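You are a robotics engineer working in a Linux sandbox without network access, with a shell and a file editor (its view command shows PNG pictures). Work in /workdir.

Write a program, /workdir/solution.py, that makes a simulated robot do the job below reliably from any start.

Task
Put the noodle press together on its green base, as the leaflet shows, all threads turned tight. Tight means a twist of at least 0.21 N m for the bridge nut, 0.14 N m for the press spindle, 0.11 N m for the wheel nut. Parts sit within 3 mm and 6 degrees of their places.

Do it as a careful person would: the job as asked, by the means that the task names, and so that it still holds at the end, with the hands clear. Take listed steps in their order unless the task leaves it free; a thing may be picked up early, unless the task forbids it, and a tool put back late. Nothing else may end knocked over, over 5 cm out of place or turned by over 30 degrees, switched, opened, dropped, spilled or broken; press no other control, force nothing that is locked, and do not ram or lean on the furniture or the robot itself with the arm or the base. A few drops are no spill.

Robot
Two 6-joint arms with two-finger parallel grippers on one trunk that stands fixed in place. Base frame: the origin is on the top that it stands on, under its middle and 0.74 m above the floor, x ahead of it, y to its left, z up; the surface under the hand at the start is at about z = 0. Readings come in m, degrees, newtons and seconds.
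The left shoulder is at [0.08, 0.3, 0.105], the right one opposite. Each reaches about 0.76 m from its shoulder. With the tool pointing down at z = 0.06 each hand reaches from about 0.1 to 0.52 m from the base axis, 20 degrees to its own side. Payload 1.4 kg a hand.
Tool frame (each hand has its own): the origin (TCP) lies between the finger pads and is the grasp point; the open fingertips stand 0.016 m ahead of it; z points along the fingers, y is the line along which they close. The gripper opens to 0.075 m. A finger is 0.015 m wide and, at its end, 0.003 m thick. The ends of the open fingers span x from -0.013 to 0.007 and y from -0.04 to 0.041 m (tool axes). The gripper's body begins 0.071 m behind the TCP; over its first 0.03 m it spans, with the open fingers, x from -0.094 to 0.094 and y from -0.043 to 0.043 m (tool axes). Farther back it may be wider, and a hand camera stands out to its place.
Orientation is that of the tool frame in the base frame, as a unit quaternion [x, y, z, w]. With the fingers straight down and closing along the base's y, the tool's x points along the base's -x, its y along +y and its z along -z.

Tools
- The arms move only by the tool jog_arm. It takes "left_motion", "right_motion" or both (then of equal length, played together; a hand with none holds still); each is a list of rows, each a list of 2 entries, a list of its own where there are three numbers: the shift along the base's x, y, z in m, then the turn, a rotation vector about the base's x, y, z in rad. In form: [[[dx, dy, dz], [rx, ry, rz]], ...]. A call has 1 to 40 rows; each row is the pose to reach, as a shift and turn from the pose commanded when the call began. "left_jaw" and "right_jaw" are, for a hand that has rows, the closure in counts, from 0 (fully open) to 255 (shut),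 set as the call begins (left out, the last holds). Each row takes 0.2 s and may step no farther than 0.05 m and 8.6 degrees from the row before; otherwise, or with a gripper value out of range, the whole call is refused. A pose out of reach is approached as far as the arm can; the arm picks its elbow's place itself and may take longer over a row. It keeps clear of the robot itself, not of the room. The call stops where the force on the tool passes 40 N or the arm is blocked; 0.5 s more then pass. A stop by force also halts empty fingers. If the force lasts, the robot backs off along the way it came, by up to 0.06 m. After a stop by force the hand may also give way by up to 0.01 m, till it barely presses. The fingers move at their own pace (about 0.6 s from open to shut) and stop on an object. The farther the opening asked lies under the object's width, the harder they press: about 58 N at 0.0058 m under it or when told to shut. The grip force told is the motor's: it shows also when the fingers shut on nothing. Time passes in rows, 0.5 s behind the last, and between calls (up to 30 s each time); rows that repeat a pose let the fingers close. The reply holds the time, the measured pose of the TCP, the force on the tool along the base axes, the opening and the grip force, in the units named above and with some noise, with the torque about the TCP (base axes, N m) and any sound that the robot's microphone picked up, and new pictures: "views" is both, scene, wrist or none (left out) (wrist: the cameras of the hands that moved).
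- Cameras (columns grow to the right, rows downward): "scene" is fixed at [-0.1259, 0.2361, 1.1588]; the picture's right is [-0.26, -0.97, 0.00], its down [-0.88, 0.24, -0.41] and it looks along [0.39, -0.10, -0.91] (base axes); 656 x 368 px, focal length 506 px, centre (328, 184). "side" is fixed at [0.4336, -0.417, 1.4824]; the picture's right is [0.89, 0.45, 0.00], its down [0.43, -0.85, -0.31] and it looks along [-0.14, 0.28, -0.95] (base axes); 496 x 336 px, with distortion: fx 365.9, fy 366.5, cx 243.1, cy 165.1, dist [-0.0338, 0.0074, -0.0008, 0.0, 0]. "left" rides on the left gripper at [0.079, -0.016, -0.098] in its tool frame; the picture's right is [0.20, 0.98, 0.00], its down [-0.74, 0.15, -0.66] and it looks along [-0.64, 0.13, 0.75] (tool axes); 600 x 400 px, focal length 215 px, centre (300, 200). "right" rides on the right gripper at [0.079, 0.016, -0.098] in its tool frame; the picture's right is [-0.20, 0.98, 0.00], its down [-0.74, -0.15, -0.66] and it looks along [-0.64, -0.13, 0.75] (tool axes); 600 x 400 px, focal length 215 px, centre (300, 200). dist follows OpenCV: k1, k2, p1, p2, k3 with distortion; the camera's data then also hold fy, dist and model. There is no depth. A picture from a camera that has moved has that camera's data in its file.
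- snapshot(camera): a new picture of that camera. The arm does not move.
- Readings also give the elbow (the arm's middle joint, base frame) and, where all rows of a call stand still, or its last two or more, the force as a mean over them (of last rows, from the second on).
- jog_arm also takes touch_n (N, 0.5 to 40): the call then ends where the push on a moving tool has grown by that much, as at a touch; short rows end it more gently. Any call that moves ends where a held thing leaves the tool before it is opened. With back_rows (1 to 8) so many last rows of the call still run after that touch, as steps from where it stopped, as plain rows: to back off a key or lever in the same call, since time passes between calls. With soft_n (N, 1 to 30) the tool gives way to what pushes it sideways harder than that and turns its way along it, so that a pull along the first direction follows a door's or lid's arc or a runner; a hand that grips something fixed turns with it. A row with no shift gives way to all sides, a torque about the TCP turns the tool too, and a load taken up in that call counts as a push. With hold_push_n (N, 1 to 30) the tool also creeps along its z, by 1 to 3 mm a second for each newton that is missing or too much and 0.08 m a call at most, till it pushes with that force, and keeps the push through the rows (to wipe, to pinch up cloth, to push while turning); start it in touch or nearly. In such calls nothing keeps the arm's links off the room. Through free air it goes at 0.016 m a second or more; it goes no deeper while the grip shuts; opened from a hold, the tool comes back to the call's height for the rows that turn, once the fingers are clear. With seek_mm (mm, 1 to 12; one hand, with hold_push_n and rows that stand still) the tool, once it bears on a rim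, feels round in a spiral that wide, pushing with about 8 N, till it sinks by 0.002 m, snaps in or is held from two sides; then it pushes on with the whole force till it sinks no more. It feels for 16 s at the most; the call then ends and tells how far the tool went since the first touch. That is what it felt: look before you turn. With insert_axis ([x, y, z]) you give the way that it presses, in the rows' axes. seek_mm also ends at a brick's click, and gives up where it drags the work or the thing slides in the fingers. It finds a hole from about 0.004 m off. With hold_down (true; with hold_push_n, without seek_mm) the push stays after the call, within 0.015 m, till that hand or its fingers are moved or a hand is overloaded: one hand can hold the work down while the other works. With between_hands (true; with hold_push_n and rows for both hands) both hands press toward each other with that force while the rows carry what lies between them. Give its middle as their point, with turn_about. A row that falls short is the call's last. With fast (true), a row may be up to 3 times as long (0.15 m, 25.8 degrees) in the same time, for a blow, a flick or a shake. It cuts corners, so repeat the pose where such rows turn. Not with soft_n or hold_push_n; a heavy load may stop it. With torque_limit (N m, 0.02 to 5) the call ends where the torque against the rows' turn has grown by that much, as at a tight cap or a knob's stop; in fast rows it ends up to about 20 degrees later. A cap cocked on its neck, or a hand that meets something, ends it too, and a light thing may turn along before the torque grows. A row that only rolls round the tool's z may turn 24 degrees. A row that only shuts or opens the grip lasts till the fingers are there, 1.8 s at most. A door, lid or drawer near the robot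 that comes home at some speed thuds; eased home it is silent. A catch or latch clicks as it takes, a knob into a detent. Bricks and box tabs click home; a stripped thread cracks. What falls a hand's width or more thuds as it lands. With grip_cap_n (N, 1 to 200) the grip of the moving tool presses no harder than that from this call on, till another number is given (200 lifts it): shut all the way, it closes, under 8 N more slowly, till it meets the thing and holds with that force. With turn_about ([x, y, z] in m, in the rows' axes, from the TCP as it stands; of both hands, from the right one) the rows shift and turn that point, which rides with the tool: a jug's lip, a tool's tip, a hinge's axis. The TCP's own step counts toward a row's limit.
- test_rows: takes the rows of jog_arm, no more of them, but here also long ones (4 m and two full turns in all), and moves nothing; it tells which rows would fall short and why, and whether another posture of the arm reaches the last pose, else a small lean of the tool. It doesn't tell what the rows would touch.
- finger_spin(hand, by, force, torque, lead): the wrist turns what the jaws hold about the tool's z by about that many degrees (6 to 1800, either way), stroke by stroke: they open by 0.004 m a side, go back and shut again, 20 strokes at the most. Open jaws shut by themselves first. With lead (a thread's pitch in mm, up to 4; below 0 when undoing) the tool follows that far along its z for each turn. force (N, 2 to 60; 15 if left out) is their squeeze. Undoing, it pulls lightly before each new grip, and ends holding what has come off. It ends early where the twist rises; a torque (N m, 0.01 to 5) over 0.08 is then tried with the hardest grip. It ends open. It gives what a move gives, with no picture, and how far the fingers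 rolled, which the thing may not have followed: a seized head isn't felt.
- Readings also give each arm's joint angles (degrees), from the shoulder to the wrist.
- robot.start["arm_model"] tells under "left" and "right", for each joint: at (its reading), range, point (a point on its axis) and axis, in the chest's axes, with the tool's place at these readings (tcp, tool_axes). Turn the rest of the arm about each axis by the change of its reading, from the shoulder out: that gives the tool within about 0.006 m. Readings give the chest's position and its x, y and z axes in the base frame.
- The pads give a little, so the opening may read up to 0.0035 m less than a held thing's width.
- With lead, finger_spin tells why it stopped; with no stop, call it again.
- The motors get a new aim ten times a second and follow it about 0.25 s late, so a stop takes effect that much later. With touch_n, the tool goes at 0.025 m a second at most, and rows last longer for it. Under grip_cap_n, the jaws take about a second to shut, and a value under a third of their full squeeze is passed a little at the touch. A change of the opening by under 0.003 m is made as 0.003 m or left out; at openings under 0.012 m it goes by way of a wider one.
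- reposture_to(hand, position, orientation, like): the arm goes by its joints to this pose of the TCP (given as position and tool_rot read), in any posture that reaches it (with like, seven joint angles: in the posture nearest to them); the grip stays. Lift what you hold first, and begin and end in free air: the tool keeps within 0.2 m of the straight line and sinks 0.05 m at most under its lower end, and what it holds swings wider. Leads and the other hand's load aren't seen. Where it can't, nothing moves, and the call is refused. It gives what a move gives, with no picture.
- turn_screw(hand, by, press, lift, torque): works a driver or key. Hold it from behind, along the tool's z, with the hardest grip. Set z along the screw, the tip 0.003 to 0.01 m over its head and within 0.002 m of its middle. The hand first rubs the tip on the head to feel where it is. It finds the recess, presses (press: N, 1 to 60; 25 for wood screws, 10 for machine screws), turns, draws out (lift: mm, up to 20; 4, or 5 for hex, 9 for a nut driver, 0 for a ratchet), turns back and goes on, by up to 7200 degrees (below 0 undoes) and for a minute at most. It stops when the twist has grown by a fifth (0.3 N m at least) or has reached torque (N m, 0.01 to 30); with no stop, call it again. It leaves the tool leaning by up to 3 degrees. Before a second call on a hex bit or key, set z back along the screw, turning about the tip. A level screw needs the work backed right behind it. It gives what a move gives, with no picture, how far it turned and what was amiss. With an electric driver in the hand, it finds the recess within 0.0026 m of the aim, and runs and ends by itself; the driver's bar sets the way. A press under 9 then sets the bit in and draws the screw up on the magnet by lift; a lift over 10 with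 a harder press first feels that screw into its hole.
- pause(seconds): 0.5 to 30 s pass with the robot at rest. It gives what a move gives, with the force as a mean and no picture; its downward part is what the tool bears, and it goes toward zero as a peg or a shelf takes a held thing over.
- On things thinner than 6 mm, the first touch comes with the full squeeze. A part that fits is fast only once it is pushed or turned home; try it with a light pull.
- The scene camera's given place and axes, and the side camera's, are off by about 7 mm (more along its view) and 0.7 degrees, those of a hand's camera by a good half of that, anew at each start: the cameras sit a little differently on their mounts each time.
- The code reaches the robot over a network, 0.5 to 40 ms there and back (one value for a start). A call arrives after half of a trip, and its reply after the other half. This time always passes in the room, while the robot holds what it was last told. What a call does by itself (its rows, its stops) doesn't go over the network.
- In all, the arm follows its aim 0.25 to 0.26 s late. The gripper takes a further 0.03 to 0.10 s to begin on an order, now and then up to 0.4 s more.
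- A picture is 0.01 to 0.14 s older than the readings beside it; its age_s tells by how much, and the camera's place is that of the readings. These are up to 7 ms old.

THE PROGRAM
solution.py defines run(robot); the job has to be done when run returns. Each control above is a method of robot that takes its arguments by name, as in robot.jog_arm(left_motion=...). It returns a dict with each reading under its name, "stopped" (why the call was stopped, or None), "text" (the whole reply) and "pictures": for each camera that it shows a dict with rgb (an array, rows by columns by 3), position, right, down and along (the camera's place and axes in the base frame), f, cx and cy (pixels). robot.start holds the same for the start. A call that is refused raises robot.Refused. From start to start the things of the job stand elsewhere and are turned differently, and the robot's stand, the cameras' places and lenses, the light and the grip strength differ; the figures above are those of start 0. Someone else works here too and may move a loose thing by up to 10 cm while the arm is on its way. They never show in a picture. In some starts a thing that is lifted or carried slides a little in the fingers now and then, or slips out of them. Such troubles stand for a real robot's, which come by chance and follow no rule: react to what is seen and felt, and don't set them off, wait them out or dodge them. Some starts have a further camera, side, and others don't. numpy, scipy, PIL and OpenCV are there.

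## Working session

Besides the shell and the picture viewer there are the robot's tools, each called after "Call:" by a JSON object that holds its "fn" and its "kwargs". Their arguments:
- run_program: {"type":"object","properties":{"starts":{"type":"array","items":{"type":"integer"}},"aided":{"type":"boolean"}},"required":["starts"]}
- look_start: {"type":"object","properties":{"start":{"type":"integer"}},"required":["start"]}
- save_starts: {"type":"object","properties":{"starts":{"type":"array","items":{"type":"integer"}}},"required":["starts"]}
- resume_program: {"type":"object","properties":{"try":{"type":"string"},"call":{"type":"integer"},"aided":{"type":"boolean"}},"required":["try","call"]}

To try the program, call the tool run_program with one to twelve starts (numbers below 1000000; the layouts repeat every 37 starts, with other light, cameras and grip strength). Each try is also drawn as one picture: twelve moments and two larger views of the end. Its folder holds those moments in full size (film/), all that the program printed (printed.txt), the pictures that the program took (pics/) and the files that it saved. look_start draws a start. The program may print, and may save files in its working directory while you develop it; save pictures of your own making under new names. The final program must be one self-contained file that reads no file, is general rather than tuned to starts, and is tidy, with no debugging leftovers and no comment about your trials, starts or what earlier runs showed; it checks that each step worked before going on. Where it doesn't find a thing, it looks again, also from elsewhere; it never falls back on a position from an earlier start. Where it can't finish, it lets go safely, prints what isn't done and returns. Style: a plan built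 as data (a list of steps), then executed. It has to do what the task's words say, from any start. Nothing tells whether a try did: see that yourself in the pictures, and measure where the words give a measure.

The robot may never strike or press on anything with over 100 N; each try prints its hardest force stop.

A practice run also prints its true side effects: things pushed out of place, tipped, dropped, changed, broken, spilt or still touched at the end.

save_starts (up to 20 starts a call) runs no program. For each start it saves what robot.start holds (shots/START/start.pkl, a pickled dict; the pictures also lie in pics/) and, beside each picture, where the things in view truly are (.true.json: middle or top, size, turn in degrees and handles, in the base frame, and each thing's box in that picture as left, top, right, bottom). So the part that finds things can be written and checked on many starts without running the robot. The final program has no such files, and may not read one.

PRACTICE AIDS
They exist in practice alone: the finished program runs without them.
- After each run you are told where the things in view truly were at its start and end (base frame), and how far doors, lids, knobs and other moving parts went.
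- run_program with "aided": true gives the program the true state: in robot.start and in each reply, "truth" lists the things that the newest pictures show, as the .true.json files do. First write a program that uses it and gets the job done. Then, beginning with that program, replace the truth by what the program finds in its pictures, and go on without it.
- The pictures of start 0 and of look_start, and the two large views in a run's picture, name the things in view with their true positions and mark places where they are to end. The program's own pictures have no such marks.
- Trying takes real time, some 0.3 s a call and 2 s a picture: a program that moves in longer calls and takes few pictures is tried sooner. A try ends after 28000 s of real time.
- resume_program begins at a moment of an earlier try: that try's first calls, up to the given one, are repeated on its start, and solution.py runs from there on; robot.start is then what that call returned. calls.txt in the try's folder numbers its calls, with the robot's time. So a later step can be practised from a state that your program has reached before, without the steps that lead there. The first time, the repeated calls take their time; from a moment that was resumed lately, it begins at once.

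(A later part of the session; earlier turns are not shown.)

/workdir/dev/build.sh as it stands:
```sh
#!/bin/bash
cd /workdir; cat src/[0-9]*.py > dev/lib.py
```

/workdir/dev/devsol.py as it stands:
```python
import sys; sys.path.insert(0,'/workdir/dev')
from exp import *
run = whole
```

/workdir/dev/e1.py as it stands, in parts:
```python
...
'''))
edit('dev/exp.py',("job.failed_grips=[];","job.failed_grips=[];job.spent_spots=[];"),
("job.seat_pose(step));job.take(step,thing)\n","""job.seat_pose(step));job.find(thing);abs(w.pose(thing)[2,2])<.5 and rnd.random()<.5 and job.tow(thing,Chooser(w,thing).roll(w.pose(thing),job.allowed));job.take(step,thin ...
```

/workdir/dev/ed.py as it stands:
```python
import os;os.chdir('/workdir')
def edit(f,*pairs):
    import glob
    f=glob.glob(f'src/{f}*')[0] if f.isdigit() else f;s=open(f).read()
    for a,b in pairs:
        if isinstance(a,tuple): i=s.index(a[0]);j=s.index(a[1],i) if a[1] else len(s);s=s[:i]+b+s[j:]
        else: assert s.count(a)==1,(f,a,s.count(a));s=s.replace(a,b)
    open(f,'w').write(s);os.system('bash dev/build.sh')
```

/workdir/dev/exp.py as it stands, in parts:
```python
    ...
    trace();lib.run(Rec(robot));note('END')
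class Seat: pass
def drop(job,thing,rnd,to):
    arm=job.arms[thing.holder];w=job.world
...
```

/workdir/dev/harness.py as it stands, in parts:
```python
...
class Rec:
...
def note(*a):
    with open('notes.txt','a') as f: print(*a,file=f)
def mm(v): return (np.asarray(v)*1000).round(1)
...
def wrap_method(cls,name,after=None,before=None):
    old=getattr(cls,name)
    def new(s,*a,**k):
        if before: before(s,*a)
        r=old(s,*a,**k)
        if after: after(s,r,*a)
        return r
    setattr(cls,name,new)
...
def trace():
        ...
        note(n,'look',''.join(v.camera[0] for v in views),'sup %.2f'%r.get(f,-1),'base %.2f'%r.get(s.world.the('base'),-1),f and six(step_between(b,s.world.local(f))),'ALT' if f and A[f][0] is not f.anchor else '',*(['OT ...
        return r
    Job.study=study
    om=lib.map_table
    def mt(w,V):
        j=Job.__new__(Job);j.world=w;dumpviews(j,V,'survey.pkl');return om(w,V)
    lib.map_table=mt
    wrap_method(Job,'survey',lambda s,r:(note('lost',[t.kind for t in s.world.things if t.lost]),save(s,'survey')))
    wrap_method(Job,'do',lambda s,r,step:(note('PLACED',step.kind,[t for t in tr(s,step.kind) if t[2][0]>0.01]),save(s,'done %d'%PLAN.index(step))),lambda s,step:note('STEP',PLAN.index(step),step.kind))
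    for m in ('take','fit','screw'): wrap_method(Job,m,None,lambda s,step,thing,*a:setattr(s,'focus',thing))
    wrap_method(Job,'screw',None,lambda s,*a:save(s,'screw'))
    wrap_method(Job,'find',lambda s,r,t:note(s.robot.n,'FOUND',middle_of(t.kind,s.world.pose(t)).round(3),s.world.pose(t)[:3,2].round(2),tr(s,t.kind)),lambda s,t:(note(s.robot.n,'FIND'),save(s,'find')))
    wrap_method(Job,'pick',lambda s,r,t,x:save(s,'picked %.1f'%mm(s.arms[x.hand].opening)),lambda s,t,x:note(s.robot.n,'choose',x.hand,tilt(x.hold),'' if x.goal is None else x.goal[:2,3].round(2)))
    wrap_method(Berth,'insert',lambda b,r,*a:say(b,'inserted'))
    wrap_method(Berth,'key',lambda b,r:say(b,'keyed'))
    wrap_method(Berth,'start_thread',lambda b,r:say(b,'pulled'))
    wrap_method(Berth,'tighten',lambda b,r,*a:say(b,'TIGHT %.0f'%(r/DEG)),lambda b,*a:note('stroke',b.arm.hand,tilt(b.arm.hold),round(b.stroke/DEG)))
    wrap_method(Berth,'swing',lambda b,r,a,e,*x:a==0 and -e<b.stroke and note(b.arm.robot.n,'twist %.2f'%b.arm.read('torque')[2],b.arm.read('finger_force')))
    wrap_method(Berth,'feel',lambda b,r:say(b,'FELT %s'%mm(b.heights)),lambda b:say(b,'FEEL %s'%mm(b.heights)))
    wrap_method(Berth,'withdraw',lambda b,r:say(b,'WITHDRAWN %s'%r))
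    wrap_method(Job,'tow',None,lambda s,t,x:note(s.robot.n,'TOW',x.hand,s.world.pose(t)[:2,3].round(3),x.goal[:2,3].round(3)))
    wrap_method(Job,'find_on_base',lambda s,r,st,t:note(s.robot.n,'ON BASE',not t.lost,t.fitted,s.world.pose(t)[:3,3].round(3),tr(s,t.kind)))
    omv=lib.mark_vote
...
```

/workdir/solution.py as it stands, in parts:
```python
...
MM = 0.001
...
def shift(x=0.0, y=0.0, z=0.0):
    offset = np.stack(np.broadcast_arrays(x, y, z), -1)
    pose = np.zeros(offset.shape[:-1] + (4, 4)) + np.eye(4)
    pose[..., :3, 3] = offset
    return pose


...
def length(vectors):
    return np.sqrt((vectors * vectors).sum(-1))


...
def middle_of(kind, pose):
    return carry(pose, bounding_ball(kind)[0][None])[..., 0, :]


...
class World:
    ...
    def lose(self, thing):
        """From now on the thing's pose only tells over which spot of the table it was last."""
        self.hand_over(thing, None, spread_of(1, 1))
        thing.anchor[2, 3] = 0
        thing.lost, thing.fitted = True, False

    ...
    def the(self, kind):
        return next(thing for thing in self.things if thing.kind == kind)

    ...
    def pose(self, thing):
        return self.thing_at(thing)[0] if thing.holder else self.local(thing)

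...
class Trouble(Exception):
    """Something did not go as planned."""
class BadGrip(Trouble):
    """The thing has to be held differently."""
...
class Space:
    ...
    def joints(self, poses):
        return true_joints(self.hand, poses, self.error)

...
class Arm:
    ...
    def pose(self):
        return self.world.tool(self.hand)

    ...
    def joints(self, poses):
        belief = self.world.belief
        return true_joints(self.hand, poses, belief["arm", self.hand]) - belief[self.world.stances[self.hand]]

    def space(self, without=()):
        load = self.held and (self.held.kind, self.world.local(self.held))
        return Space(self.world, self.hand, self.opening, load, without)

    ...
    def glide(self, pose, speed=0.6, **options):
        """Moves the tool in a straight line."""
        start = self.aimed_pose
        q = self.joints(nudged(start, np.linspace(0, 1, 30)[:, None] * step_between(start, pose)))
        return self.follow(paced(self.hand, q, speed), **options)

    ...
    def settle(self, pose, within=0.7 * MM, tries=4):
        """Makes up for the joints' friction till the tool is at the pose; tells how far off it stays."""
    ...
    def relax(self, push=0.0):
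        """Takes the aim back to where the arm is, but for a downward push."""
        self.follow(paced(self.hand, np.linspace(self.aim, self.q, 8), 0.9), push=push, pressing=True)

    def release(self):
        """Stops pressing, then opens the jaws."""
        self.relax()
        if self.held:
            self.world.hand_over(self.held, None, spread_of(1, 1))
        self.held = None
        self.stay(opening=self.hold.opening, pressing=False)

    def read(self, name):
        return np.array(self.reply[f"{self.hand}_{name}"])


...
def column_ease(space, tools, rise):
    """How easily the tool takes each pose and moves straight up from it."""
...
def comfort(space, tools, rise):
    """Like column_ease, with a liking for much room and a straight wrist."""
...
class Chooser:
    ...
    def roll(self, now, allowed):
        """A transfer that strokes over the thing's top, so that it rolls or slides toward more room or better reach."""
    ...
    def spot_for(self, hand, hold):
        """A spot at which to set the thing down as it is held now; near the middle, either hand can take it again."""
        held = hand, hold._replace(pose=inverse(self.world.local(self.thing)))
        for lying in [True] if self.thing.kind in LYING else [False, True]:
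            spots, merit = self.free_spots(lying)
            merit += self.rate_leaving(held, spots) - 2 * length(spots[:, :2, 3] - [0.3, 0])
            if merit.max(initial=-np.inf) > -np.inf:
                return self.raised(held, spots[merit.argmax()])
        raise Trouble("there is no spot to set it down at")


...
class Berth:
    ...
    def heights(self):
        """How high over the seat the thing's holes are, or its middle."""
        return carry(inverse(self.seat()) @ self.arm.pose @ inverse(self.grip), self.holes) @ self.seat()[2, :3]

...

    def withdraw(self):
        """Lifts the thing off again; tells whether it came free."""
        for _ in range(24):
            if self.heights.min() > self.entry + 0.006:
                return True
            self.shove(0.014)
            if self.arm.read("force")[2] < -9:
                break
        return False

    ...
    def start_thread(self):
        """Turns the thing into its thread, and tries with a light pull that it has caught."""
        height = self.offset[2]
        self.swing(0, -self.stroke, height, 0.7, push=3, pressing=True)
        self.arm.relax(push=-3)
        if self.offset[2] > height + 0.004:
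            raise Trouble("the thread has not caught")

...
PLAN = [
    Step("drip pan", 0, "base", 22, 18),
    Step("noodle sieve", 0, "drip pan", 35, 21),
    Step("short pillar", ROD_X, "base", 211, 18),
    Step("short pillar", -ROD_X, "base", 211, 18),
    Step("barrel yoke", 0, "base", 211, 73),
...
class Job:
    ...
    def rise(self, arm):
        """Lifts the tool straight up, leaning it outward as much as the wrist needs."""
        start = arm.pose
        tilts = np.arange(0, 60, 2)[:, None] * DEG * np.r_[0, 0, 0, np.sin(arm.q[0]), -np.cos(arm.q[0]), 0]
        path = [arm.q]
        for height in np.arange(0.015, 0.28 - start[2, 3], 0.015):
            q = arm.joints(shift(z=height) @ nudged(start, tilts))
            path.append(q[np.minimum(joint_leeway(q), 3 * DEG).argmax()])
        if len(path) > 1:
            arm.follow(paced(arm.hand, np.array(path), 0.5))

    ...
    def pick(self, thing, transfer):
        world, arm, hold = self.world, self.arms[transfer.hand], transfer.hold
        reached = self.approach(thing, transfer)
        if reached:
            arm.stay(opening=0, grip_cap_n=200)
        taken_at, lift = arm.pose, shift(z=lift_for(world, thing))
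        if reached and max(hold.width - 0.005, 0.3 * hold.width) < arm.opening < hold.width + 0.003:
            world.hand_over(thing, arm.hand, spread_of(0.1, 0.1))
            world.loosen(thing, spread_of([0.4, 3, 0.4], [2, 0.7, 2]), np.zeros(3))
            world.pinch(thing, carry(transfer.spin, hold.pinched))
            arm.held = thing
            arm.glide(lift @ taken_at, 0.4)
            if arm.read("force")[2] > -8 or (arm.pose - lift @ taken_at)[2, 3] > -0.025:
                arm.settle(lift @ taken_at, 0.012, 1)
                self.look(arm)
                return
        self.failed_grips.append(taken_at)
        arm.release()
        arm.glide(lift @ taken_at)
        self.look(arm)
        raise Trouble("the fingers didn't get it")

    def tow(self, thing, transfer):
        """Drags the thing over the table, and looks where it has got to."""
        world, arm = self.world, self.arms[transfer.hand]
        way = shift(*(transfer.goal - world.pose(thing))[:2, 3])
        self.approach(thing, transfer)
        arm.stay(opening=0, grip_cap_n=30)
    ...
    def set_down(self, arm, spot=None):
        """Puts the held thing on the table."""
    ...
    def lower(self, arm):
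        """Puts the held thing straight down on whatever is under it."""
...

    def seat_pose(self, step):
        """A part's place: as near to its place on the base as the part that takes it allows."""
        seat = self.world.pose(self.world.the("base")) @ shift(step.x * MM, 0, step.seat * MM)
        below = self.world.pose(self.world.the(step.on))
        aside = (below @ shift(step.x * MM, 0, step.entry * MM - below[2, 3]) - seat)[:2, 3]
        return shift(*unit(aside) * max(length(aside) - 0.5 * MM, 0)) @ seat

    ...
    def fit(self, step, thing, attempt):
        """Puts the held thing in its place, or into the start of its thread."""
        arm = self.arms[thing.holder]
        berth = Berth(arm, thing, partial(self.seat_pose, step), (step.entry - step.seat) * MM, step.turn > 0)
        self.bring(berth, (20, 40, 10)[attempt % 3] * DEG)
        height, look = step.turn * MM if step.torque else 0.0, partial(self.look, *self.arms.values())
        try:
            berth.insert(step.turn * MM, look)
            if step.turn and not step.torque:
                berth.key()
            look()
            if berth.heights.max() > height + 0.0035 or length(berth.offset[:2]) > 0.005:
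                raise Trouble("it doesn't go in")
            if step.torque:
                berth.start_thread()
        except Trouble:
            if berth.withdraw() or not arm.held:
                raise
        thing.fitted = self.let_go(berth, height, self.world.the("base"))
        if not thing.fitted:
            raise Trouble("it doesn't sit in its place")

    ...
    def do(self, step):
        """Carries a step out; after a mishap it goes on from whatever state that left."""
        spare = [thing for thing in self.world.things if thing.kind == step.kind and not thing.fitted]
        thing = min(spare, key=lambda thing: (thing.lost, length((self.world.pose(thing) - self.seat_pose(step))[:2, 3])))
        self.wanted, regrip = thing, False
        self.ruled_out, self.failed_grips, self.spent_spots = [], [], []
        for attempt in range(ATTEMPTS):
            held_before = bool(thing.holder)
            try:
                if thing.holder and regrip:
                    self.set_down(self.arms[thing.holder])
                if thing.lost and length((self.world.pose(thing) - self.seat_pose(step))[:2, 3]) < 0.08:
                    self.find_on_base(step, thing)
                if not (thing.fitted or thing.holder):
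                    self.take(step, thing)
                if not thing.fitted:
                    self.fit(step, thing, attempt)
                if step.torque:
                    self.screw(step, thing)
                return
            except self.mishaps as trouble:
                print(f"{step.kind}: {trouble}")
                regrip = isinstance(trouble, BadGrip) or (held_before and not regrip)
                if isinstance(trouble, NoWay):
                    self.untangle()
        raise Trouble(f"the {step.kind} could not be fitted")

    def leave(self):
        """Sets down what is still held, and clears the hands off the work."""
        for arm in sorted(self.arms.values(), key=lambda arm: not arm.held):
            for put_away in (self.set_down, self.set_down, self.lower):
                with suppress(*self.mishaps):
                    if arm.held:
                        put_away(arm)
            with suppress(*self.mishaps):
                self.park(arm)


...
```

```bash
cd /workdir/dev; export OMP_NUM_THREADS=1; python - <<'E'
from ed import edit
edit('65',('''    def withdraw(self):
''','''    def centre(self, place):
        """Shifts the seated thing right onto its place, so that the play of stacked parts doesn't add up."""
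        kind = self.thing.kind
        aside = middle_of(kind, place) - middle_of(kind, self.world.pose(self.thing))
        if length(aside[:2]) > 0.5 * MM:
            goal = shift(*np.clip(aside[:2], -0.002, 0.002), 0.3 * MM) @ self.arm.pose
            self.arm.relax()
            self.arm.settle(goal, 0.45 * MM, 6)

    def withdraw(self):
'''))
edit('60',('raise Trouble("there is no spot to set it down at")','raise BadGrip("there is no spot to set it down at")'))
edit('70',('''            if step.torque:
                berth.start_thread()
''','''            if step.torque:
                berth.start_thread()
            if not (step.turn or step.x):
                berth.centre(self.place_of(step))
'''),('''    def seat_pose(self, step):
        """A part's place: as near to its place on the base as the part that takes it allows."""
        seat = self.world.pose(self.world.the("base")) @ shift(step.x * MM, 0, step.seat * MM)
        below = self.world.pose(self.world.the(step.on))
''','''    def place_of(self, step):
        return self.world.pose(self.world.the("base")) @ shift(step.x * MM, 0, step.seat * MM)

    def seat_pose(self, step):
        """Where a part goes in: as near to its place as the part that takes it allows."""
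        seat, below = self.place_of(step), self.world.pose(self.world.the(step.on))
'''),('''        start = arm.pose
        for _ in range(40):
''','''        start, thing = arm.pose, arm.held
        for _ in range(40):
'''),('''        arm.release()
        arm.glide(start)
''','''        arm.release()
        self.world.lose(thing)
        arm.glide(start)

    def put_away(self, arm):
        try:
            self.set_down(arm)
        except BadGrip:
            self.lower(arm)
'''),('''                    self.set_down(self.arms[thing.holder])
''','''                    self.put_away(self.arms[thing.holder])
'''),('''            for put_away in (self.set_down, self.set_down, self.lower):
                with suppress(*self.mishaps):
                    if arm.held:
                        put_away(arm)
''','''            for empty in (self.put_away, self.put_away, self.lower):
                with suppress(*self.mishaps):
                    if arm.held:
                        empty(arm)
'''))
edit('dev/harness.py',('''    wrap_method(Berth,'key',''','''    off=lambda b,p:mm(middle_of(b.thing.kind,b.world.pose(b.thing))-middle_of(b.thing.kind,p))
    wrap_method(Berth,'centre',lambda b,r,p:note(b.arm.robot.n,'centred',b.was,off(b,p),b.arm.read('force')),lambda b,p:setattr(b,'was',off(b,p)))
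    wrap_method(Berth,'key','''),('''(note('PLACED',step.kind,''','''(note('PLACED',step.kind,mm(middle_of(step.kind,s.world.pose(s.wanted))-middle_of(step.kind,s.place_of(step))),'''))
edit('dev/exp.py',('class Seat: pass\n','''def first(n):
  @guarded
  def run(robot):
    trace();del lib.PLAN[n:];lib.run(Rec(robot));note('END')
  return run
'''))
E
cd ..; printf "import sys; sys.path.insert(0,'/workdir/dev')\nfrom exp import *\nrun = first(9)\n" > solution.py; cat dev/sum.sh
```

```text
#!/bin/bash
# sum.sh run [pattern]
for d in /workdir/runs/$1_start*; do echo "== ${d##*/}"; grep -E "${2:-TROUBLE|TIGHT|OTHERS|FIND|FOUND|END|Error|FEEL|BASE|TOW|ALT}" $d/notes.txt | uniq | cut -c1-${W:-110} | sed 's/  */ /g' | tr '\n' ';' | sed 's/STEP/\nSTEP/g'; echo; done
```

Call:
{"fn": "run_program", "kwargs": {"starts": [56,79], "aided": true}}

```text
start 56: the program ran to its end; ended at 592 s after 346 calls; force stops 0; side effects: none; picture: runs/030_start56/film.png
truly, at the start (base frame, m): drip pan middle [0.146, 0.082, 0.009], turned -125.0 degrees; noodle sieve middle [0.196, 0.272, 0.013], turned 176.0 degrees; barrel yoke middle [0.441, 0.072, 0.008], turned -153.0 degrees; noodle die middle [0.168, -0.588, 0.007], turned -128.0 degrees; dough barrel middle [0.175, -0.112, 0.03], turned 54.0 degrees; wooden plunger middle [0.376, -0.357, 0.04], turned 100.0 degrees; thrust pad middle [0.238, -0.325, 0.009], turned 161.0 degrees; press bridge middle [0.624, 0.204, 0.012], turned -100.0 degrees; short pillar middle [0.495, -0.157, 0.028], turned 86.0 degrees; tall pillar middle [0.469, -0.233, 0.05], turned -67.0 degrees; short pillar middle [0.281, -0.477, 0.028], turned -104.0 degrees; tall pillar middle [0.362, -0.301, 0.05], turned -101.0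 degrees; hand wheel middle [0.42, 0.275, 0.006], turned -30.0 degrees; bridge nut middle [0.498, -0.343, 0.01], turned 69.0 degrees; bridge nut middle [0.296, -0.354, 0.01], turned -55.0 degrees; press spindle middle [0.546, -0.617, 0.013], turned -21.0 degrees
truly, at the end (base frame, m): drip pan middle [0.361, -0.151, 0.027], turned -167.0 degrees; noodle sieve middle [0.361, -0.152, 0.034], turned 59.0 degrees; barrel yoke middle [0.361, -0.15, 0.081], turned -90.0 degrees; noodle die middle [0.36, -0.15, 0.09], turned -52.0 degrees; dough barrel middle [0.361, -0.15, 0.116], turned 35.0 degrees; wooden plunger middle [0.36, -0.15, 0.126], turned 177.0 degrees; thrust pad middle [0.36, -0.15, 0.167], turned -139.0 degrees; press bridge middle [0.624, 0.204, 0.012], turned -100.0 degrees; short pillar middle [0.36, -0.069, 0.046], turned 117.0 degrees; tall pillar middle [0.469, -0.233, 0.05], turned -67.0 degrees; short pillar middle [0.361, -0.232, 0.046], turned -43.0 degrees; tall pillar middle [0.362, -0.301, 0.05], turned -101.0 degrees; hand wheel middle [0.42, 0.275, 0.006], turned -30.0 degrees; bridge nut middle [0.498, -0.343, 0.01], turned 69.0 degrees; bridge nut middle [0.296, -0.354, 0.01], turned -55.0 degrees; press spindle middle [0.546, -0.617, 0.013], turned -21.0 degrees

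start 79: the program ran to its end; ended at 592 s after 323 calls; force stops 0; side effects: none; picture: runs/030_start79/film.png
truly, at the start (base frame, m): drip pan middle [0.182, 0.074, 0.009], turned 171.0 degrees; noodle sieve middle [0.216, 0.27, 0.013], turned 26.0 degrees; barrel yoke middle [0.383, 0.203, 0.008], turned -109.0 degrees; noodle die middle [0.358, -0.222, 0.007], turned 88.0 degrees; dough barrel middle [0.151, -0.554, 0.03], turned -56.0 degrees; wooden plunger middle [0.247, -0.438, 0.04], turned -41.0 degrees; thrust pad middle [0.449, -0.551, 0.009], turned 163.0 degrees; press bridge middle [0.522, 0.256, 0.012], turned -114.0 degrees; short pillar middle [0.275, -0.53, 0.028], turned 81.0 degrees; tall pillar middle [0.506, -0.193, 0.05], turned -102.0 degrees; short pillar middle [0.214, -0.277, 0.028], turned -107.0 degrees; tall pillar middle [0.353, -0.34, 0.05], turned -104.0 degrees; hand wheel middle [0.391, 0.467, 0.006], turned 1.0 degrees; bridge nut middle [0.539, -0.465, 0.01], turned 21.0 degrees; bridge nut middle [0.496, -0.271, 0.01], turned -26.0 degrees; press spindle middle [0.17, -0.061, 0.013], turned -163.0 degrees
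truly, at the end (base frame, m): drip pan middle [0.361, -0.051, 0.027], turned 129.0 degrees; noodle sieve middle [0.362, -0.051, 0.034], turned 32.0 degrees; barrel yoke middle [0.361, -0.051, 0.081], turned -90.0 degrees; noodle die middle [0.361, -0.05, 0.09], turned 77.0 degrees; dough barrel middle [0.36, -0.05, 0.116], turned 13.0 degrees; wooden plunger middle [0.36, -0.05, 0.126], turned 68.0 degrees; thrust pad middle [0.359, -0.05, 0.167], turned -128.0 degrees; press bridge middle [0.522, 0.256, 0.012], turned -114.0 degrees; short pillar middle [0.361, -0.132, 0.046], turned 140.0 degrees; tall pillar middle [0.506, -0.193, 0.05], turned -102.0 degrees; short pillar middle [0.361, 0.032, 0.046], turned -77.0 degrees; tall pillar middle [0.353, -0.34, 0.05], turned -104.0 degrees; hand wheel middle [0.391, 0.467, 0.006], turned 1.0 degrees; bridge nut middle [0.539, -0.465, 0.01], turned 21.0 degrees; bridge nut middle [0.496, -0.271, 0.01], turned -26.0 degrees; press spindle middle [0.17, -0.061, 0.013], turned -163.0 degrees
```

```bash
cd /workdir; W=150 dev/sum.sh 030 "centred\|PLACED\|TROUBLE\|FEEL\|FELT\|ALT"
```

```text
== 030_start56

== 030_start79
```

```bash
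cd /workdir; W=75 dev/sum.sh 030 "STEP|centred|TROUBLE|FEEL|FELT|ALT"; grep -h PLACED runs/030*/notes.txt | sed 's/\[(.*//' | tr '\n' ';'; sed -n '/STEP 1 /,/STEP 2 /p' runs/030_start56/notes.txt | cut -c1-130
```

```text
== 030_start56

STEP 0 drip pan;70 centred [ 0.8 -0.1 1. ] [-0.2 -0.2 2.1] [-0.5 -1. -1. ];
STEP 1 noodle sieve;101 FEEL [11.8] [ 4. -1. 11.8] 2 [-0.1, -1.1, 4.5] 0.08 2.4 57.4;102 FELT [5.6] [1.1 0. 5.6] 2 [0.9, -0.6, -0.1] -0.03 2.1 57.5;113 centred [-1.4 -0.9 2.9] [ 0.5 -0.3 4.2] [ 0.9 -3.4 3.1];
STEP 2 short pillar;
STEP 3 short pillar;
STEP 4 barrel yoke;212 centred [ 0.3 -0.5 0.5] [0.1 0.1 0.4] [-1.4 -0.8 -1.8];
STEP 5 noodle die;252 centred [ 1.7 -0.3 1.8] [-0.9 -0.1 2.2] [-0.8 -0.6 -0.8];
STEP 6 dough barrel;282 centred [ 1. -0.1 0.4] [ 0.1 -0.1 0.6] [-0.3 -0.4 -0.9];
STEP 7 wooden plunger;309 centred [0.1 0.1 0.8] [0.1 0.1 0.8] [2.2 0.3 3.1];
STEP 8 thrust pad;339 centred [ 1.4 -0.6 0.8] [-0.2 -0. 0.9] [1.4 1.2 0.4];
== 030_start79

STEP 0 drip pan;60 centred [0.1 0. 1.6] [0.1 0. 1.6] [1.7 1.9 5.9];
STEP 1 noodle sieve;99 centred [-0.3 0.7 2.9] [-0.5 0.2 3.4] [-2.8 2.4 -0.2];
STEP 2 short pillar;125 FEEL [191.4] [ 1.2 -0.4 191.4] 0 [-2.2, 2.1, 5.8] -0.04 22.1 51.5;126 FELT [99.8] [ 3. -1.3 99.8] 0 [1.5, -0.9, 1.5] -0.03 22.1 52.1;131 look lr sup 0.86 base 0.80 [ 2.5 -0.6 -5.2 0.9 5.4 -0.1] ALT;
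STEP 3 short pillar;
STEP 4 barrel yoke;178 look l sup 0.93 base 0.65 [ 1.9 0.2 -1.8 -4. -0.2 -4.5] ALT;195 centred [-1.9 0.9 1.2] [ 0.3 -0.2 1.4] [-1.2 0.3 -3. ];
STEP 5 noodle die;220 centred [ 0.2 -0.3 1.6] [ 0.2 -0.3 1.6] [0.5 0.4 3.4];
STEP 6 dough barrel;253 centred [2.1 0. 0.9] [ 0.1 -0.1 1.3] [-0.7 -1.1 -2.7];
STEP 7 wooden plunger;281 look lr sup 0.50 base 0.79 [ 0.6 -0.8 2.5 0.4 -0.8 -0.2] ALT;285 centred [ 1.5 -0.3 -1.4] [ 0. -0.4 -0.9] [-0.3 -0.3 -1.5];
STEP 8 thrust pad;316 centred [0.4 0.8 0.8] [-0.3 0.1 0.9] [0.2 0.6 0.3];
PLACED drip pan [ 0.1 -0.5  0.3] ;PLACED noodle sieve [ 0.  -2.   0.5] ;PLACED short pillar [ 0.2 -0.5  0. ] ;PLACED short pillar [ 0.3 -0.2  0. ] ;PLACED barrel yoke [-0.8 -0.2  0.6] ;PLACED noodle die [-0.1 -0.4  0.2] ;PLACED dough barrel [ 0.5 -0.3  0.2] ;PLACED wooden plunger [0.3 0.5 0.6] ;PLACED thrust pad [-0.2  0.1  0.5] ;PLACED drip pan [-0.   0.3  0.2] ;PLACED noodle sieve [0.3 0.2 1.3] ;PLACED short pillar [ 0.9 -0.6  0.1] ;PLACED short pillar [0.6 0.5 0.2] ;PLACED barrel yoke [ 0.1 -0.7  0.7] ;PLACED noodle die [ 0.6 -0.1  0.6] ;PLACED dough barrel [ 0.2 -0.2  0.6] ;PLACED wooden plunger [ 0.  -0.7  0.7] ;PLACED thrust pad [-0.7  0.2  0.4] ;STEP 1 noodle sieve
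77 choose left 30 
81 look l sup 0.93 base -1.00 [ 0.5 -0.4 -0.   0.  -0.   0.1] 
83 look l sup 0.97 base -1.00 [ 0.1  0.3 -0.   0.1 -0.  -0.2] 
87 look l sup 0.74 base -1.00 [-1.   0.3 -0.3  0.2  0.4  1.1] 
87 STATE picked 2.1 t=172
90 look lr sup 0.50 base 0.63 [-2.   0.2  0.7 -0.4 -1.2  0.6] 
92 look lr sup 0.54 base 0.63 [-0.6 -0.4  0.7  1.1 -0.3  0.9] 
101 look lr sup 0.69 base 0.58 [-0.9  1.7 -2.1 -3.4  0.5 -0.2] 
101 FEEL [11.8] [ 4.  -1.  11.8] 2 [-0.1, -1.1, 4.5] 0.08 2.4 57.4
102 !! the left tool went since the first touch: [-0.0041, 0.0012, -0.0063] | stopped in row 1 (left hand): it sank and bears agai
102 FELT [5.6] [1.1 0.  5.6] 2 [0.9, -0.6, -0.1] -0.03 2.1 57.5
105 look lr sup 0.64 base 0.56 [ 1.  -0.5  1.2  1.3  0.3 -0.3] 
105 inserted [-0.6 -1.3  3.3] 1 [0.9, -0.6, 5.7] 0.07 2.1 57.3
106 look lr sup 0.61 base 0.58 [ 0.2 -0.2  0.4  0.7  0.1  0.2] 
113 centred [-1.4 -0.9  2.9] [ 0.5 -0.3  4.2] [ 0.9 -3.4  3.1]
117 look lr sup 0.63 base 0.58 [-0.9 -1.   0.5 -0.2 -0.   0.4] 
PLACED noodle sieve [ 0.  -2.   0.5] [([0.361, -0.152, 0.034], 0, [0.021, 0.047], 59.0)]
118 STATE done 1 t=215
STEP 2 short pillar
```

```bash
cd /workdir/dev; export OMP_NUM_THREADS=1; python - <<'E'
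from ed import edit
edit('65',('''    @property
    def swung(self):
''','''    def is_down(self, height):
        """Whether the thing has got to this height; deep in, it may stay a little higher for drooping in the fingers."""
        return self.heights.max() < height + np.clip(0.4 * (self.entry - height), 0.0035, 0.0055)

    @property
    def swung(self):
'''),('''                if self.heights.max() < goal + (0.0045 if goal > height else 0.0035):
''','''                if self.is_down(goal + MM * (goal > height)):
'''))
edit('70',('''            if berth.heights.max() > height + 0.0035 or length''','''            if not berth.is_down(height) or length'''))
edit('60',(('def column_ease(','    q = space.joints(shift(z=0.02)'),'''def comfort(space, tools, rise, slant=0.3):
    """How well the tool takes each pose and moves straight up from it, with a liking for much room and a straight wrist.

    Poses at which the fingers' line of closing slants more than allowed are out of the question.
    """
    ease = np.where(np.abs(tools[..., 2, 1]) < slant, 1.0, 0.0)
    for height in np.roll(np.linspace(0, rise, int(rise / 0.04) + 2), 1):
        ease[ease > 0] = np.minimum(ease[ease > 0], space.ease(shift(z=height) @ tools[ease > 0]))
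'''),('''tools, rise) + hold.merit / 2''','''tools, rise, 0.3 if self.thing.holder else 0.15) + hold.merit / 2'''))
E
grep -n column_ease ../src/* *.py | head -3; cd ..; cp dev/devsol.py solution.py; rm -rf src_031; cp -r src src_031
```

```text
plans.py:22:                T=w.pose(th)@x.spin@x.hold.pose;e=column_ease(c.space(x.hand,x.hold.opening),T[None],hover(th.kind))[0]
```

Call:
{"fn": "run_program", "kwargs": {"starts": [43,44,45,46,65,108,93,47], "aided": true}}

```text
start 43: the program ran to its end; ended at 2278 s after 939 calls; force stops 0; side effects: none; picture: runs/031_start43/film.png
truly, at the start (base frame, m): drip pan middle [0.124, 0.109, 0.009], turned -103.0 degrees; noodle sieve middle [0.287, 0.17, 0.013], turned 137.0 degrees; barrel yoke middle [0.463, 0.268, 0.008], turned 96.0 degrees; noodle die middle [0.238, -0.053, 0.007], turned 14.0 degrees; dough barrel middle [0.258, -0.368, 0.03], turned 145.0 degrees; wooden plunger middle [0.219, -0.214, 0.04], turned 0.0 degrees; thrust pad middle [0.294, -0.525, 0.009], turned -170.0 degrees; press bridge middle [0.613, 0.295, 0.012], turned -129.0 degrees; short pillar middle [0.53, -0.02, 0.028], turned -154.0 degrees; tall pillar middle [0.468, -0.218, 0.05], turned -84.0 degrees; short pillar middle [0.172, -0.111, 0.028], turned 82.0 degrees; tall pillar middle [0.405, -0.303, 0.05], turned -126.0 degrees; hand wheel middle [0.292, 0.506, 0.006], turned 169.0 degrees; bridge nut middle [0.344, -0.462, 0.01], turned -144.0 degrees; bridge nut middle [0.35, -0.266, 0.01], turned 103.0 degrees; press spindle middle [0.467, -0.508, 0.013], turned -170.0 degrees
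truly, at the end (base frame, m): drip pan middle [0.361, -0.05, 0.027], turned -130.0 degrees; noodle sieve middle [0.36, -0.049, 0.034], turned 119.0 degrees; barrel yoke middle [0.36, -0.049, 0.081], turned 90.0 degrees; noodle die middle [0.36, -0.049, 0.09], turned 44.0 degrees; dough barrel middle [0.36, -0.049, 0.116], turned 135.0 degrees; wooden plunger middle [0.36, -0.05, 0.126], turned 36.0 degrees; thrust pad middle [0.36, -0.05, 0.167], turned -99.0 degrees; press bridge middle [0.36, -0.051, 0.195], turned 90.0 degrees; short pillar middle [0.36, 0.032, 0.045], turned -134.0 degrees; tall pillar middle [0.36, 0.033, 0.133], turned -53.0 degrees; short pillar middle [0.36, -0.132, 0.045], turned 90.0 degrees; tall pillar middle [0.36, -0.132, 0.133], turned -95.0 degrees; hand wheel middle [0.36, -0.051, 0.231], turned 126.0 degrees; bridge nut middle [0.36, -0.132, 0.207], turned -46.0 degrees; bridge nut middle [0.36, 0.032, 0.207], turned 156.0 degrees; press spindle middle [0.36, -0.051, 0.212], turned -45.0 degrees

start 44: the program ran to its end; ended at 2263 s after 952 calls; force stops 0; side effects: none; picture: runs/031_start44/film.png
truly, at the start (base frame, m): drip pan middle [0.22, 0.437, 0.009], turned 101.0 degrees; noodle sieve middle [0.152, 0.594, 0.013], turned 126.0 degrees; barrel yoke middle [0.441, 0.496, 0.008], turned -91.0 degrees; noodle die middle [0.076, 0.137, 0.007], turned 163.0 degrees; dough barrel middle [0.206, 0.307, 0.03], turned -74.0 degrees; wooden plunger middle [0.205, 0.158, 0.04], turned 16.0 degrees; thrust pad middle [0.627, -0.18, 0.009], turned 1.0 degrees; press bridge middle [0.542, 0.467, 0.012], turned 87.0 degrees; short pillar middle [0.315, 0.103, 0.028], turned -79.0 degrees;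 tall pillar middle [0.479, 0.052, 0.05], turned -103.0 degrees; short pillar middle [0.543, 0.144, 0.028], turned 36.0 degrees; tall pillar middle [0.343, 0.023, 0.05], turned -125.0 degrees; hand wheel middle [0.354, 0.685, 0.006], turned -117.0 degrees; bridge nut middle [0.354, -0.066, 0.01], turned 177.0 degrees; bridge nut middle [0.285, 0.002, 0.01], turned 140.0 degrees; press spindle middle [0.265, -0.118, 0.013], turned -112.0 degrees
truly, at the end (base frame, m): drip pan middle [0.36, 0.25, 0.027], turned 140.0 degrees; noodle sieve middle [0.361, 0.251, 0.034], turned 18.0 degrees; barrel yoke middle [0.361, 0.249, 0.081], turned -90.0 degrees; noodle die middle [0.36, 0.25, 0.09], turned -146.0 degrees; dough barrel middle [0.36, 0.25, 0.116], turned -114.0 degrees; wooden plunger middle [0.36, 0.25, 0.126], turned 23.0 degrees; thrust pad middle [0.36, 0.25, 0.167], turned 39.0 degrees; press bridge middle [0.36, 0.251, 0.195], turned 90.0 degrees; short pillar middle [0.361, 0.332, 0.045], turned 0.0 degrees; tall pillar middle [0.361, 0.332, 0.133], turned -63.0 degrees; short pillar middle [0.36, 0.168, 0.045], turned 57.0 degrees; hand wheel middle [0.36, 0.25, 0.231], turned -143.0 degrees; bridge nut middle [0.36, 0.168, 0.207], turned -118.0 degrees; bridge nut middle [0.36, 0.332, 0.207], turned -119.0 degrees; press spindle middle [0.36, 0.251, 0.212], turned -87.0 degrees; wheel nut middle [0.36, 0.251, 0.245], turned -128.0 degrees

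start 45: the program ran to its end; ended at 2423 s after 1011 calls; force stops 0; side effects: none; picture: runs/031_start45/film.png
truly, at the start (base frame, m): drip pan middle [0.206, 0.36, 0.009], turned 120.0 degrees; noodle sieve middle [0.186, 0.521, 0.013], turned -39.0 degrees; barrel yoke middle [0.354, 0.405, 0.008], turned -98.0 degrees; noodle die middle [0.364, -0.058, 0.007], turned -83.0 degrees; dough barrel middle [0.321, -0.382, 0.03], turned -176.0 degrees; wooden plunger middle [0.277, -0.055, 0.04], turned 100.0 degrees; thrust pad middle [0.55, -0.041, 0.009], turned -14.0 degrees; press bridge middle [0.513, 0.302, 0.012], turned -90.0 degrees; short pillar middle [0.259, -0.238, 0.028], turned 8.0 degrees; tall pillar middle [0.471, 0.045, 0.05], turned -93.0 degrees; short pillar middle [0.437, -0.325, 0.028], turned -119.0 degrees; tall pillar middle [0.505, -0.014, 0.05], turned -81.0 degrees; hand wheel middle [0.354, 0.579, 0.006], turned 169.0 degrees; bridge nut middle [0.516, 0.064, 0.01], turned 105.0 degrees; bridge nut middle [0.623, -0.123, 0.01], turned 163.0 degrees; press spindle middle [0.429, -0.237, 0.013], turned 4.0 degrees
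truly, at the end (base frame, m): drip pan middle [0.359, 0.15, 0.027], turned -37.0 degrees; noodle sieve middle [0.359, 0.15, 0.034], turned -127.0 degrees; barrel yoke middle [0.361, 0.149, 0.081], turned -90.0 degrees; noodle die middle [0.36, 0.15, 0.09], turned -63.0 degrees; dough barrel middle [0.36, 0.15, 0.116], turned -136.0 degrees; wooden plunger middle [0.361, 0.15, 0.126], turned 127.0 degrees; thrust pad middle [0.361, 0.151, 0.167], turned -63.0 degrees; press bridge middle [0.36, 0.149, 0.195], turned -90.0 degrees; short pillar middle [0.361, 0.232, 0.045], turned -106.0 degrees; tall pillar middle [0.36, 0.231, 0.133], turned -13.0 degrees; short pillar middle [0.36, 0.069, 0.045], turned -68.0 degrees; tall pillar middle [0.36, 0.067, 0.133], turned -111.0 degrees; hand wheel middle [0.359, 0.15, 0.231], turned 138.0 degrees; bridge nut middle [0.36, 0.232, 0.207], turned -158.0 degrees; bridge nut middle [0.36, 0.068, 0.207], turned -113.0 degrees; press spindle middle [0.36, 0.149, 0.212], turned -161.0 degrees

start 46: the program ran to its end; ended at 2248 s after 919 calls; force stops 0; side effects: none; picture: runs/031_start46/film.png
truly, at the start (base frame, m): drip pan middle [0.205, 0.116, 0.009], turned 153.0 degrees; noodle sieve middle [0.222, 0.314, 0.013], turned -69.0 degrees; barrel yoke middle [0.374, 0.292, 0.008], turned 94.0 degrees; noodle die middle [0.607, -0.348, 0.007], turned -127.0 degrees; dough barrel middle [0.238, -0.413, 0.03], turned 127.0 degrees; wooden plunger middle [0.345, -0.157, 0.04], turned 156.0 degrees; thrust pad middle [0.194, -0.184, 0.009], turned 30.0 degrees; press bridge middle [0.498, 0.379, 0.012], turned -97.0 degrees; short pillar middle [0.484, 0.016, 0.028], turned 180.0 degrees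; tall pillar middle [0.466, -0.182, 0.05], turned -88.0 degrees; short pillar middle [0.167, -0.046, 0.028], turned -61.0 degrees; tall pillar middle [0.516, -0.207, 0.05], turned -84.0 degrees; hand wheel middle [0.337, 0.51, 0.006], turned -111.0 degrees; bridge nut middle [0.577, -0.177, 0.01], turned 55.0 degrees; bridge nut middle [0.242, -0.2, 0.01], turned 152.0 degrees; press spindle middle [0.318, -0.254, 0.013], turned 151.0 degrees
truly, at the end (base frame, m): drip pan middle [0.359, 0.0, 0.027], turned 132.0 degrees; noodle sieve middle [0.358, 0.0, 0.034], turned -76.0 degrees; barrel yoke middle [0.36, 0.0, 0.081], turned 90.0 degrees; noodle die middle [0.36, 0.0, 0.09], turned -110.0 degrees; dough barrel middle [0.359, 0.001, 0.116], turned -163.0 degrees; wooden plunger middle [0.36, 0.002, 0.126], turned 123.0 degrees; thrust pad middle [0.36, 0.001, 0.167], turned 41.0 degrees; press bridge middle [0.36, 0.0, 0.195], turned -90.0 degrees; short pillar middle [0.36, 0.083, 0.045], turned 105.0 degrees; tall pillar middle [0.359, 0.083, 0.133], turned -45.0 degrees; short pillar middle [0.361, -0.082, 0.045], turned -41.0 degrees; tall pillar middle [0.36, -0.082, 0.133], turned -63.0 degrees; hand wheel middle [0.359, 0.0, 0.231], turned -136.0 degrees; bridge nut middle [0.36, -0.082, 0.207], turned 113.0 degrees; bridge nut middle [0.359, 0.082, 0.207], turned -138.0 degrees; press spindle middle [0.36, 0.0, 0.212], turned -69.0 degrees

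start 65: the program ran to its end; ended at 2261 s after 935 calls; force stops 0; side effects: none; picture: runs/031_start65/film.png
truly, at the start (base frame, m): drip pan middle [0.176, 0.219, 0.009], turned -10.0 degrees; noodle sieve middle [0.216, 0.411, 0.013], turned 86.0 degrees; barrel yoke middle [0.406, 0.295, 0.008], turned -109.0 degrees; noodle die middle [0.212, -0.446, 0.007], turned -20.0 degrees; dough barrel middle [0.189, -0.168, 0.03], turned -131.0 degrees; wooden plunger middle [0.506, -0.069, 0.04], turned -172.0 degrees; press bridge middle [0.547, 0.387, 0.012], turned 120.0 degrees; short pillar middle [0.472, 0.117, 0.028], turned -112.0 degrees; tall pillar middle [0.444, -0.13, 0.05], turned -76.0 degrees; short pillar middle [0.338, -0.109, 0.028], turned -160.0 degrees; tall pillar middle [0.385, -0.143, 0.05], turned -111.0 degrees; hand wheel middle [0.372, 0.605, 0.006], turned 109.0 degrees; bridge nut middle [0.426, -0.439, 0.01], turned -124.0 degrees; bridge nut middle [0.497, -0.18, 0.01], turned 58.0 degrees; press spindle middle [0.496, 0.021, 0.013], turned 41.0 degrees; wheel nut middle [0.369, -0.35, 0.008], turned 50.0 degrees
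truly, at the end (base frame, m): drip pan middle [0.361, 0.051, 0.027], turned 52.0 degrees; noodle sieve middle [0.36, 0.051, 0.034], turned 40.0 degrees; barrel yoke middle [0.361, 0.05, 0.081], turned -90.0 degrees; noodle die middle [0.36, 0.05, 0.09], turned 59.0 degrees; dough barrel middle [0.36, 0.05, 0.116], turned -45.0 degrees; wooden plunger middle [0.36, 0.051, 0.126], turned 167.0 degrees; thrust pad middle [0.36, 0.05, 0.167], turned 84.0 degrees; press bridge middle [0.36, 0.05, 0.195], turned 89.0 degrees; short pillar middle [0.361, 0.132, 0.045], turned -53.0 degrees; tall pillar middle [0.36, 0.131, 0.133], turned -15.0 degrees; short pillar middle [0.36, -0.032, 0.045], turned -170.0 degrees; tall pillar middle [0.36, -0.032, 0.133], turned -91.0 degrees; hand wheel middle [0.36, 0.05, 0.231], turned 73.0 degrees; bridge nut middle [0.36, -0.032, 0.207], turned -19.0 degrees; bridge nut middle [0.36, 0.132, 0.207], turned 104.0 degrees; press spindle middle [0.36, 0.05, 0.212], turned -57.0 degrees

start 108: the program ran to its end; ended at 2274 s after 939 calls; force stops 0; side effects: none; picture: runs/031_start108/film.png
truly, at the start (base frame, m): drip pan middle [0.197, 0.046, 0.009], turned -97.0 degrees; noodle sieve middle [0.267, 0.283, 0.013], turned 85.0 degrees; barrel yoke middle [0.399, 0.211, 0.008], turned 89.0 degrees; noodle die middle [0.291, -0.227, 0.007], turned -154.0 degrees; dough barrel middle [0.534, -0.519, 0.03], turned 56.0 degrees; wooden plunger middle [0.179, -0.295, 0.04], turned 178.0 degrees; thrust pad middle [0.387, -0.565, 0.009], turned -101.0 degrees; press bridge middle [0.557, 0.299, 0.012], turned 168.0 degrees; short pillar middle [0.226, -0.509, 0.028], turned 148.0 degrees; tall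 pillar middle [0.514, -0.2, 0.05], turned -107.0 degrees; short pillar middle [0.443, -0.237, 0.028], turned 7.0 degrees; tall pillar middle [0.329, -0.354, 0.05], turned -124.0 degrees; hand wheel middle [0.542, 0.463, 0.006], turned 31.0 degrees; bridge nut middle [0.394, -0.387, 0.01], turned 23.0 degrees; bridge nut middle [0.238, -0.1, 0.01], turned -78.0 degrees; press spindle middle [0.498, -0.32, 0.013], turned 166.0 degrees
truly, at the end (base frame, m): drip pan middle [0.359, -0.049, 0.027], turned -123.0 degrees; noodle sieve middle [0.36, -0.049, 0.034], turned -32.0 degrees; barrel yoke middle [0.36, -0.049, 0.081], turned 90.0 degrees; noodle die middle [0.361, -0.05, 0.09], turned -143.0 degrees; dough barrel middle [0.361, -0.05, 0.116], turned 86.0 degrees; wooden plunger middle [0.361, -0.05, 0.126], turned -115.0 degrees; thrust pad middle [0.36, -0.05, 0.167], turned -29.0 degrees; press bridge middle [0.36, -0.05, 0.195], turned 90.0 degrees; short pillar middle [0.36, -0.132, 0.045], turned -101.0 degrees; tall pillar middle [0.36, 0.032, 0.133], turned -67.0 degrees; short pillar middle [0.36, 0.032, 0.045], turned 18.0 degrees; tall pillar middle [0.36, -0.132, 0.133], turned -83.0 degrees; hand wheel middle [0.36, -0.05, 0.231], turned 11.0 degrees; bridge nut middle [0.36, -0.132, 0.207], turned 105.0 degrees; bridge nut middle [0.36, 0.032, 0.207], turned -27.0 degrees; press spindle middle [0.36, -0.05, 0.212], turned -44.0 degrees

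start 93: the program ran to its end; ended at 2276 s after 914 calls; force stops 0; side effects: none; picture: runs/031_start93/film.png
truly, at the start (base frame, m): drip pan middle [0.146, 0.082, 0.009], turned -125.0 degrees; noodle sieve middle [0.196, 0.272, 0.013], turned 176.0 degrees; barrel yoke middle [0.441, 0.072, 0.008], turned -153.0 degrees; noodle die middle [0.168, -0.588, 0.007], turned -128.0 degrees; dough barrel middle [0.175, -0.112, 0.03], turned 54.0 degrees; wooden plunger middle [0.376, -0.357, 0.04], turned 100.0 degrees; thrust pad middle [0.238, -0.325, 0.009], turned 161.0 degrees; press bridge middle [0.624, 0.204, 0.012], turned -100.0 degrees; short pillar middle [0.495, -0.157, 0.028], turned 86.0 degrees; tall pillar middle [0.469, -0.233, 0.05], turned -67.0 degrees; short pillar middle [0.281, -0.477, 0.028], turned -104.0 degrees; tall pillar middle [0.362, -0.301, 0.05], turned -101.0 degrees; hand wheel middle [0.42, 0.275, 0.006], turned -30.0 degrees; bridge nut middle [0.498, -0.343, 0.01], turned 69.0 degrees; bridge nut middle [0.296, -0.354, 0.01], turned -55.0 degrees; press spindle middle [0.546, -0.617, 0.013], turned -21.0 degrees
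truly, at the end (base frame, m): drip pan middle [0.361, -0.151, 0.027], turned -168.0 degrees; noodle sieve middle [0.361, -0.151, 0.034], turned 54.0 degrees; barrel yoke middle [0.36, -0.151, 0.081], turned -90.0 degrees; noodle die middle [0.361, -0.151, 0.09], turned -48.0 degrees; dough barrel middle [0.36, -0.151, 0.116], turned 35.0 degrees; wooden plunger middle [0.361, -0.15, 0.126], turned -178.0 degrees; press bridge middle [0.36, -0.151, 0.195], turned -90.0 degrees; short pillar middle [0.36, -0.069, 0.045], turned 117.0 degrees; tall pillar middle [0.36, -0.067, 0.133], turned -98.0 degrees; short pillar middle [0.36, -0.232, 0.045], turned -43.0 degrees; tall pillar middle [0.36, -0.232, 0.133], turned -100.0 degrees; hand wheel middle [0.36, -0.151, 0.231], turned 9.0 degrees; bridge nut middle [0.36, -0.232, 0.207], turned 126.0 degrees; bridge nut middle [0.36, -0.068, 0.207], turned 44.0 degrees; press spindle middle [0.36, -0.151, 0.212], turned -60.0 degrees; wheel nut middle [0.36, -0.151, 0.245], turned 99.0 degrees

start 47: the program ran to its end; ended at 2325 s after 999 calls; force stops 0; side effects: none; picture: runs/031_start47/film.png
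truly, at the start (base frame, m): drip pan middle [0.199, 0.136, 0.009], turned 21.0 degrees; noodle sieve middle [0.227, 0.311, 0.013], turned 2.0 degrees; barrel yoke middle [0.379, 0.204, 0.008], turned 63.0 degrees; noodle die middle [0.081, -0.157, 0.007], turned -167.0 degrees; dough barrel middle [0.557, -0.403, 0.03], turned 117.0 degrees; wooden plunger middle [0.494, -0.164, 0.04], turned 88.0 degrees; thrust pad middle [0.375, -0.473, 0.009], turned 9.0 degrees; press bridge middle [0.542, 0.339, 0.012], turned 58.0 degrees; short pillar middle [0.23, -0.54, 0.028], turned -17.0 degrees; tall pillar middle [0.433, -0.246, 0.05], turned -79.0 degrees; short pillar middle [0.513, 0.037, 0.028], turned -19.0 degrees; tall pillar middle [0.332, -0.205, 0.05], turned -97.0 degrees; hand wheel middle [0.157, 0.436, 0.006], turned -169.0 degrees; bridge nut middle [0.367, -0.364, 0.01], turned -52.0 degrees; bridge nut middle [0.342, -0.426, 0.01], turned -100.0 degrees; press spindle middle [0.521, -0.084, 0.013], turned -159.0 degrees
truly, at the end (base frame, m): drip pan middle [0.361, -0.05, 0.027], turned -8.0 degrees; noodle sieve middle [0.36, -0.05, 0.034], turned -5.0 degrees; barrel yoke middle [0.361, -0.05, 0.081], turned 90.0 degrees; noodle die middle [0.36, -0.05, 0.09], turned 153.0 degrees; dough barrel middle [0.36, -0.05, 0.116], turned 137.0 degrees; wooden plunger middle [0.361, -0.05, 0.126], turned 86.0 degrees; thrust pad middle [0.36, -0.051, 0.167], turned 0.0 degrees; press bridge middle [0.359, -0.05, 0.195], turned 90.0 degrees; short pillar middle [0.36, -0.133, 0.045], turned 118.0 degrees; tall pillar middle [0.36, -0.132, 0.133], turned -59.0 degrees; short pillar middle [0.361, 0.031, 0.045], turned -20.0 degrees; tall pillar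 middle [0.36, 0.032, 0.133], turned -88.0 degrees; hand wheel middle [0.359, -0.05, 0.231], turned 122.0 degrees; bridge nut middle [0.36, 0.032, 0.207], turned 41.0 degrees; bridge nut middle [0.36, -0.132, 0.207], turned -10.0 degrees; press spindle middle [0.359, -0.05, 0.212], turned -72.0 degrees
```

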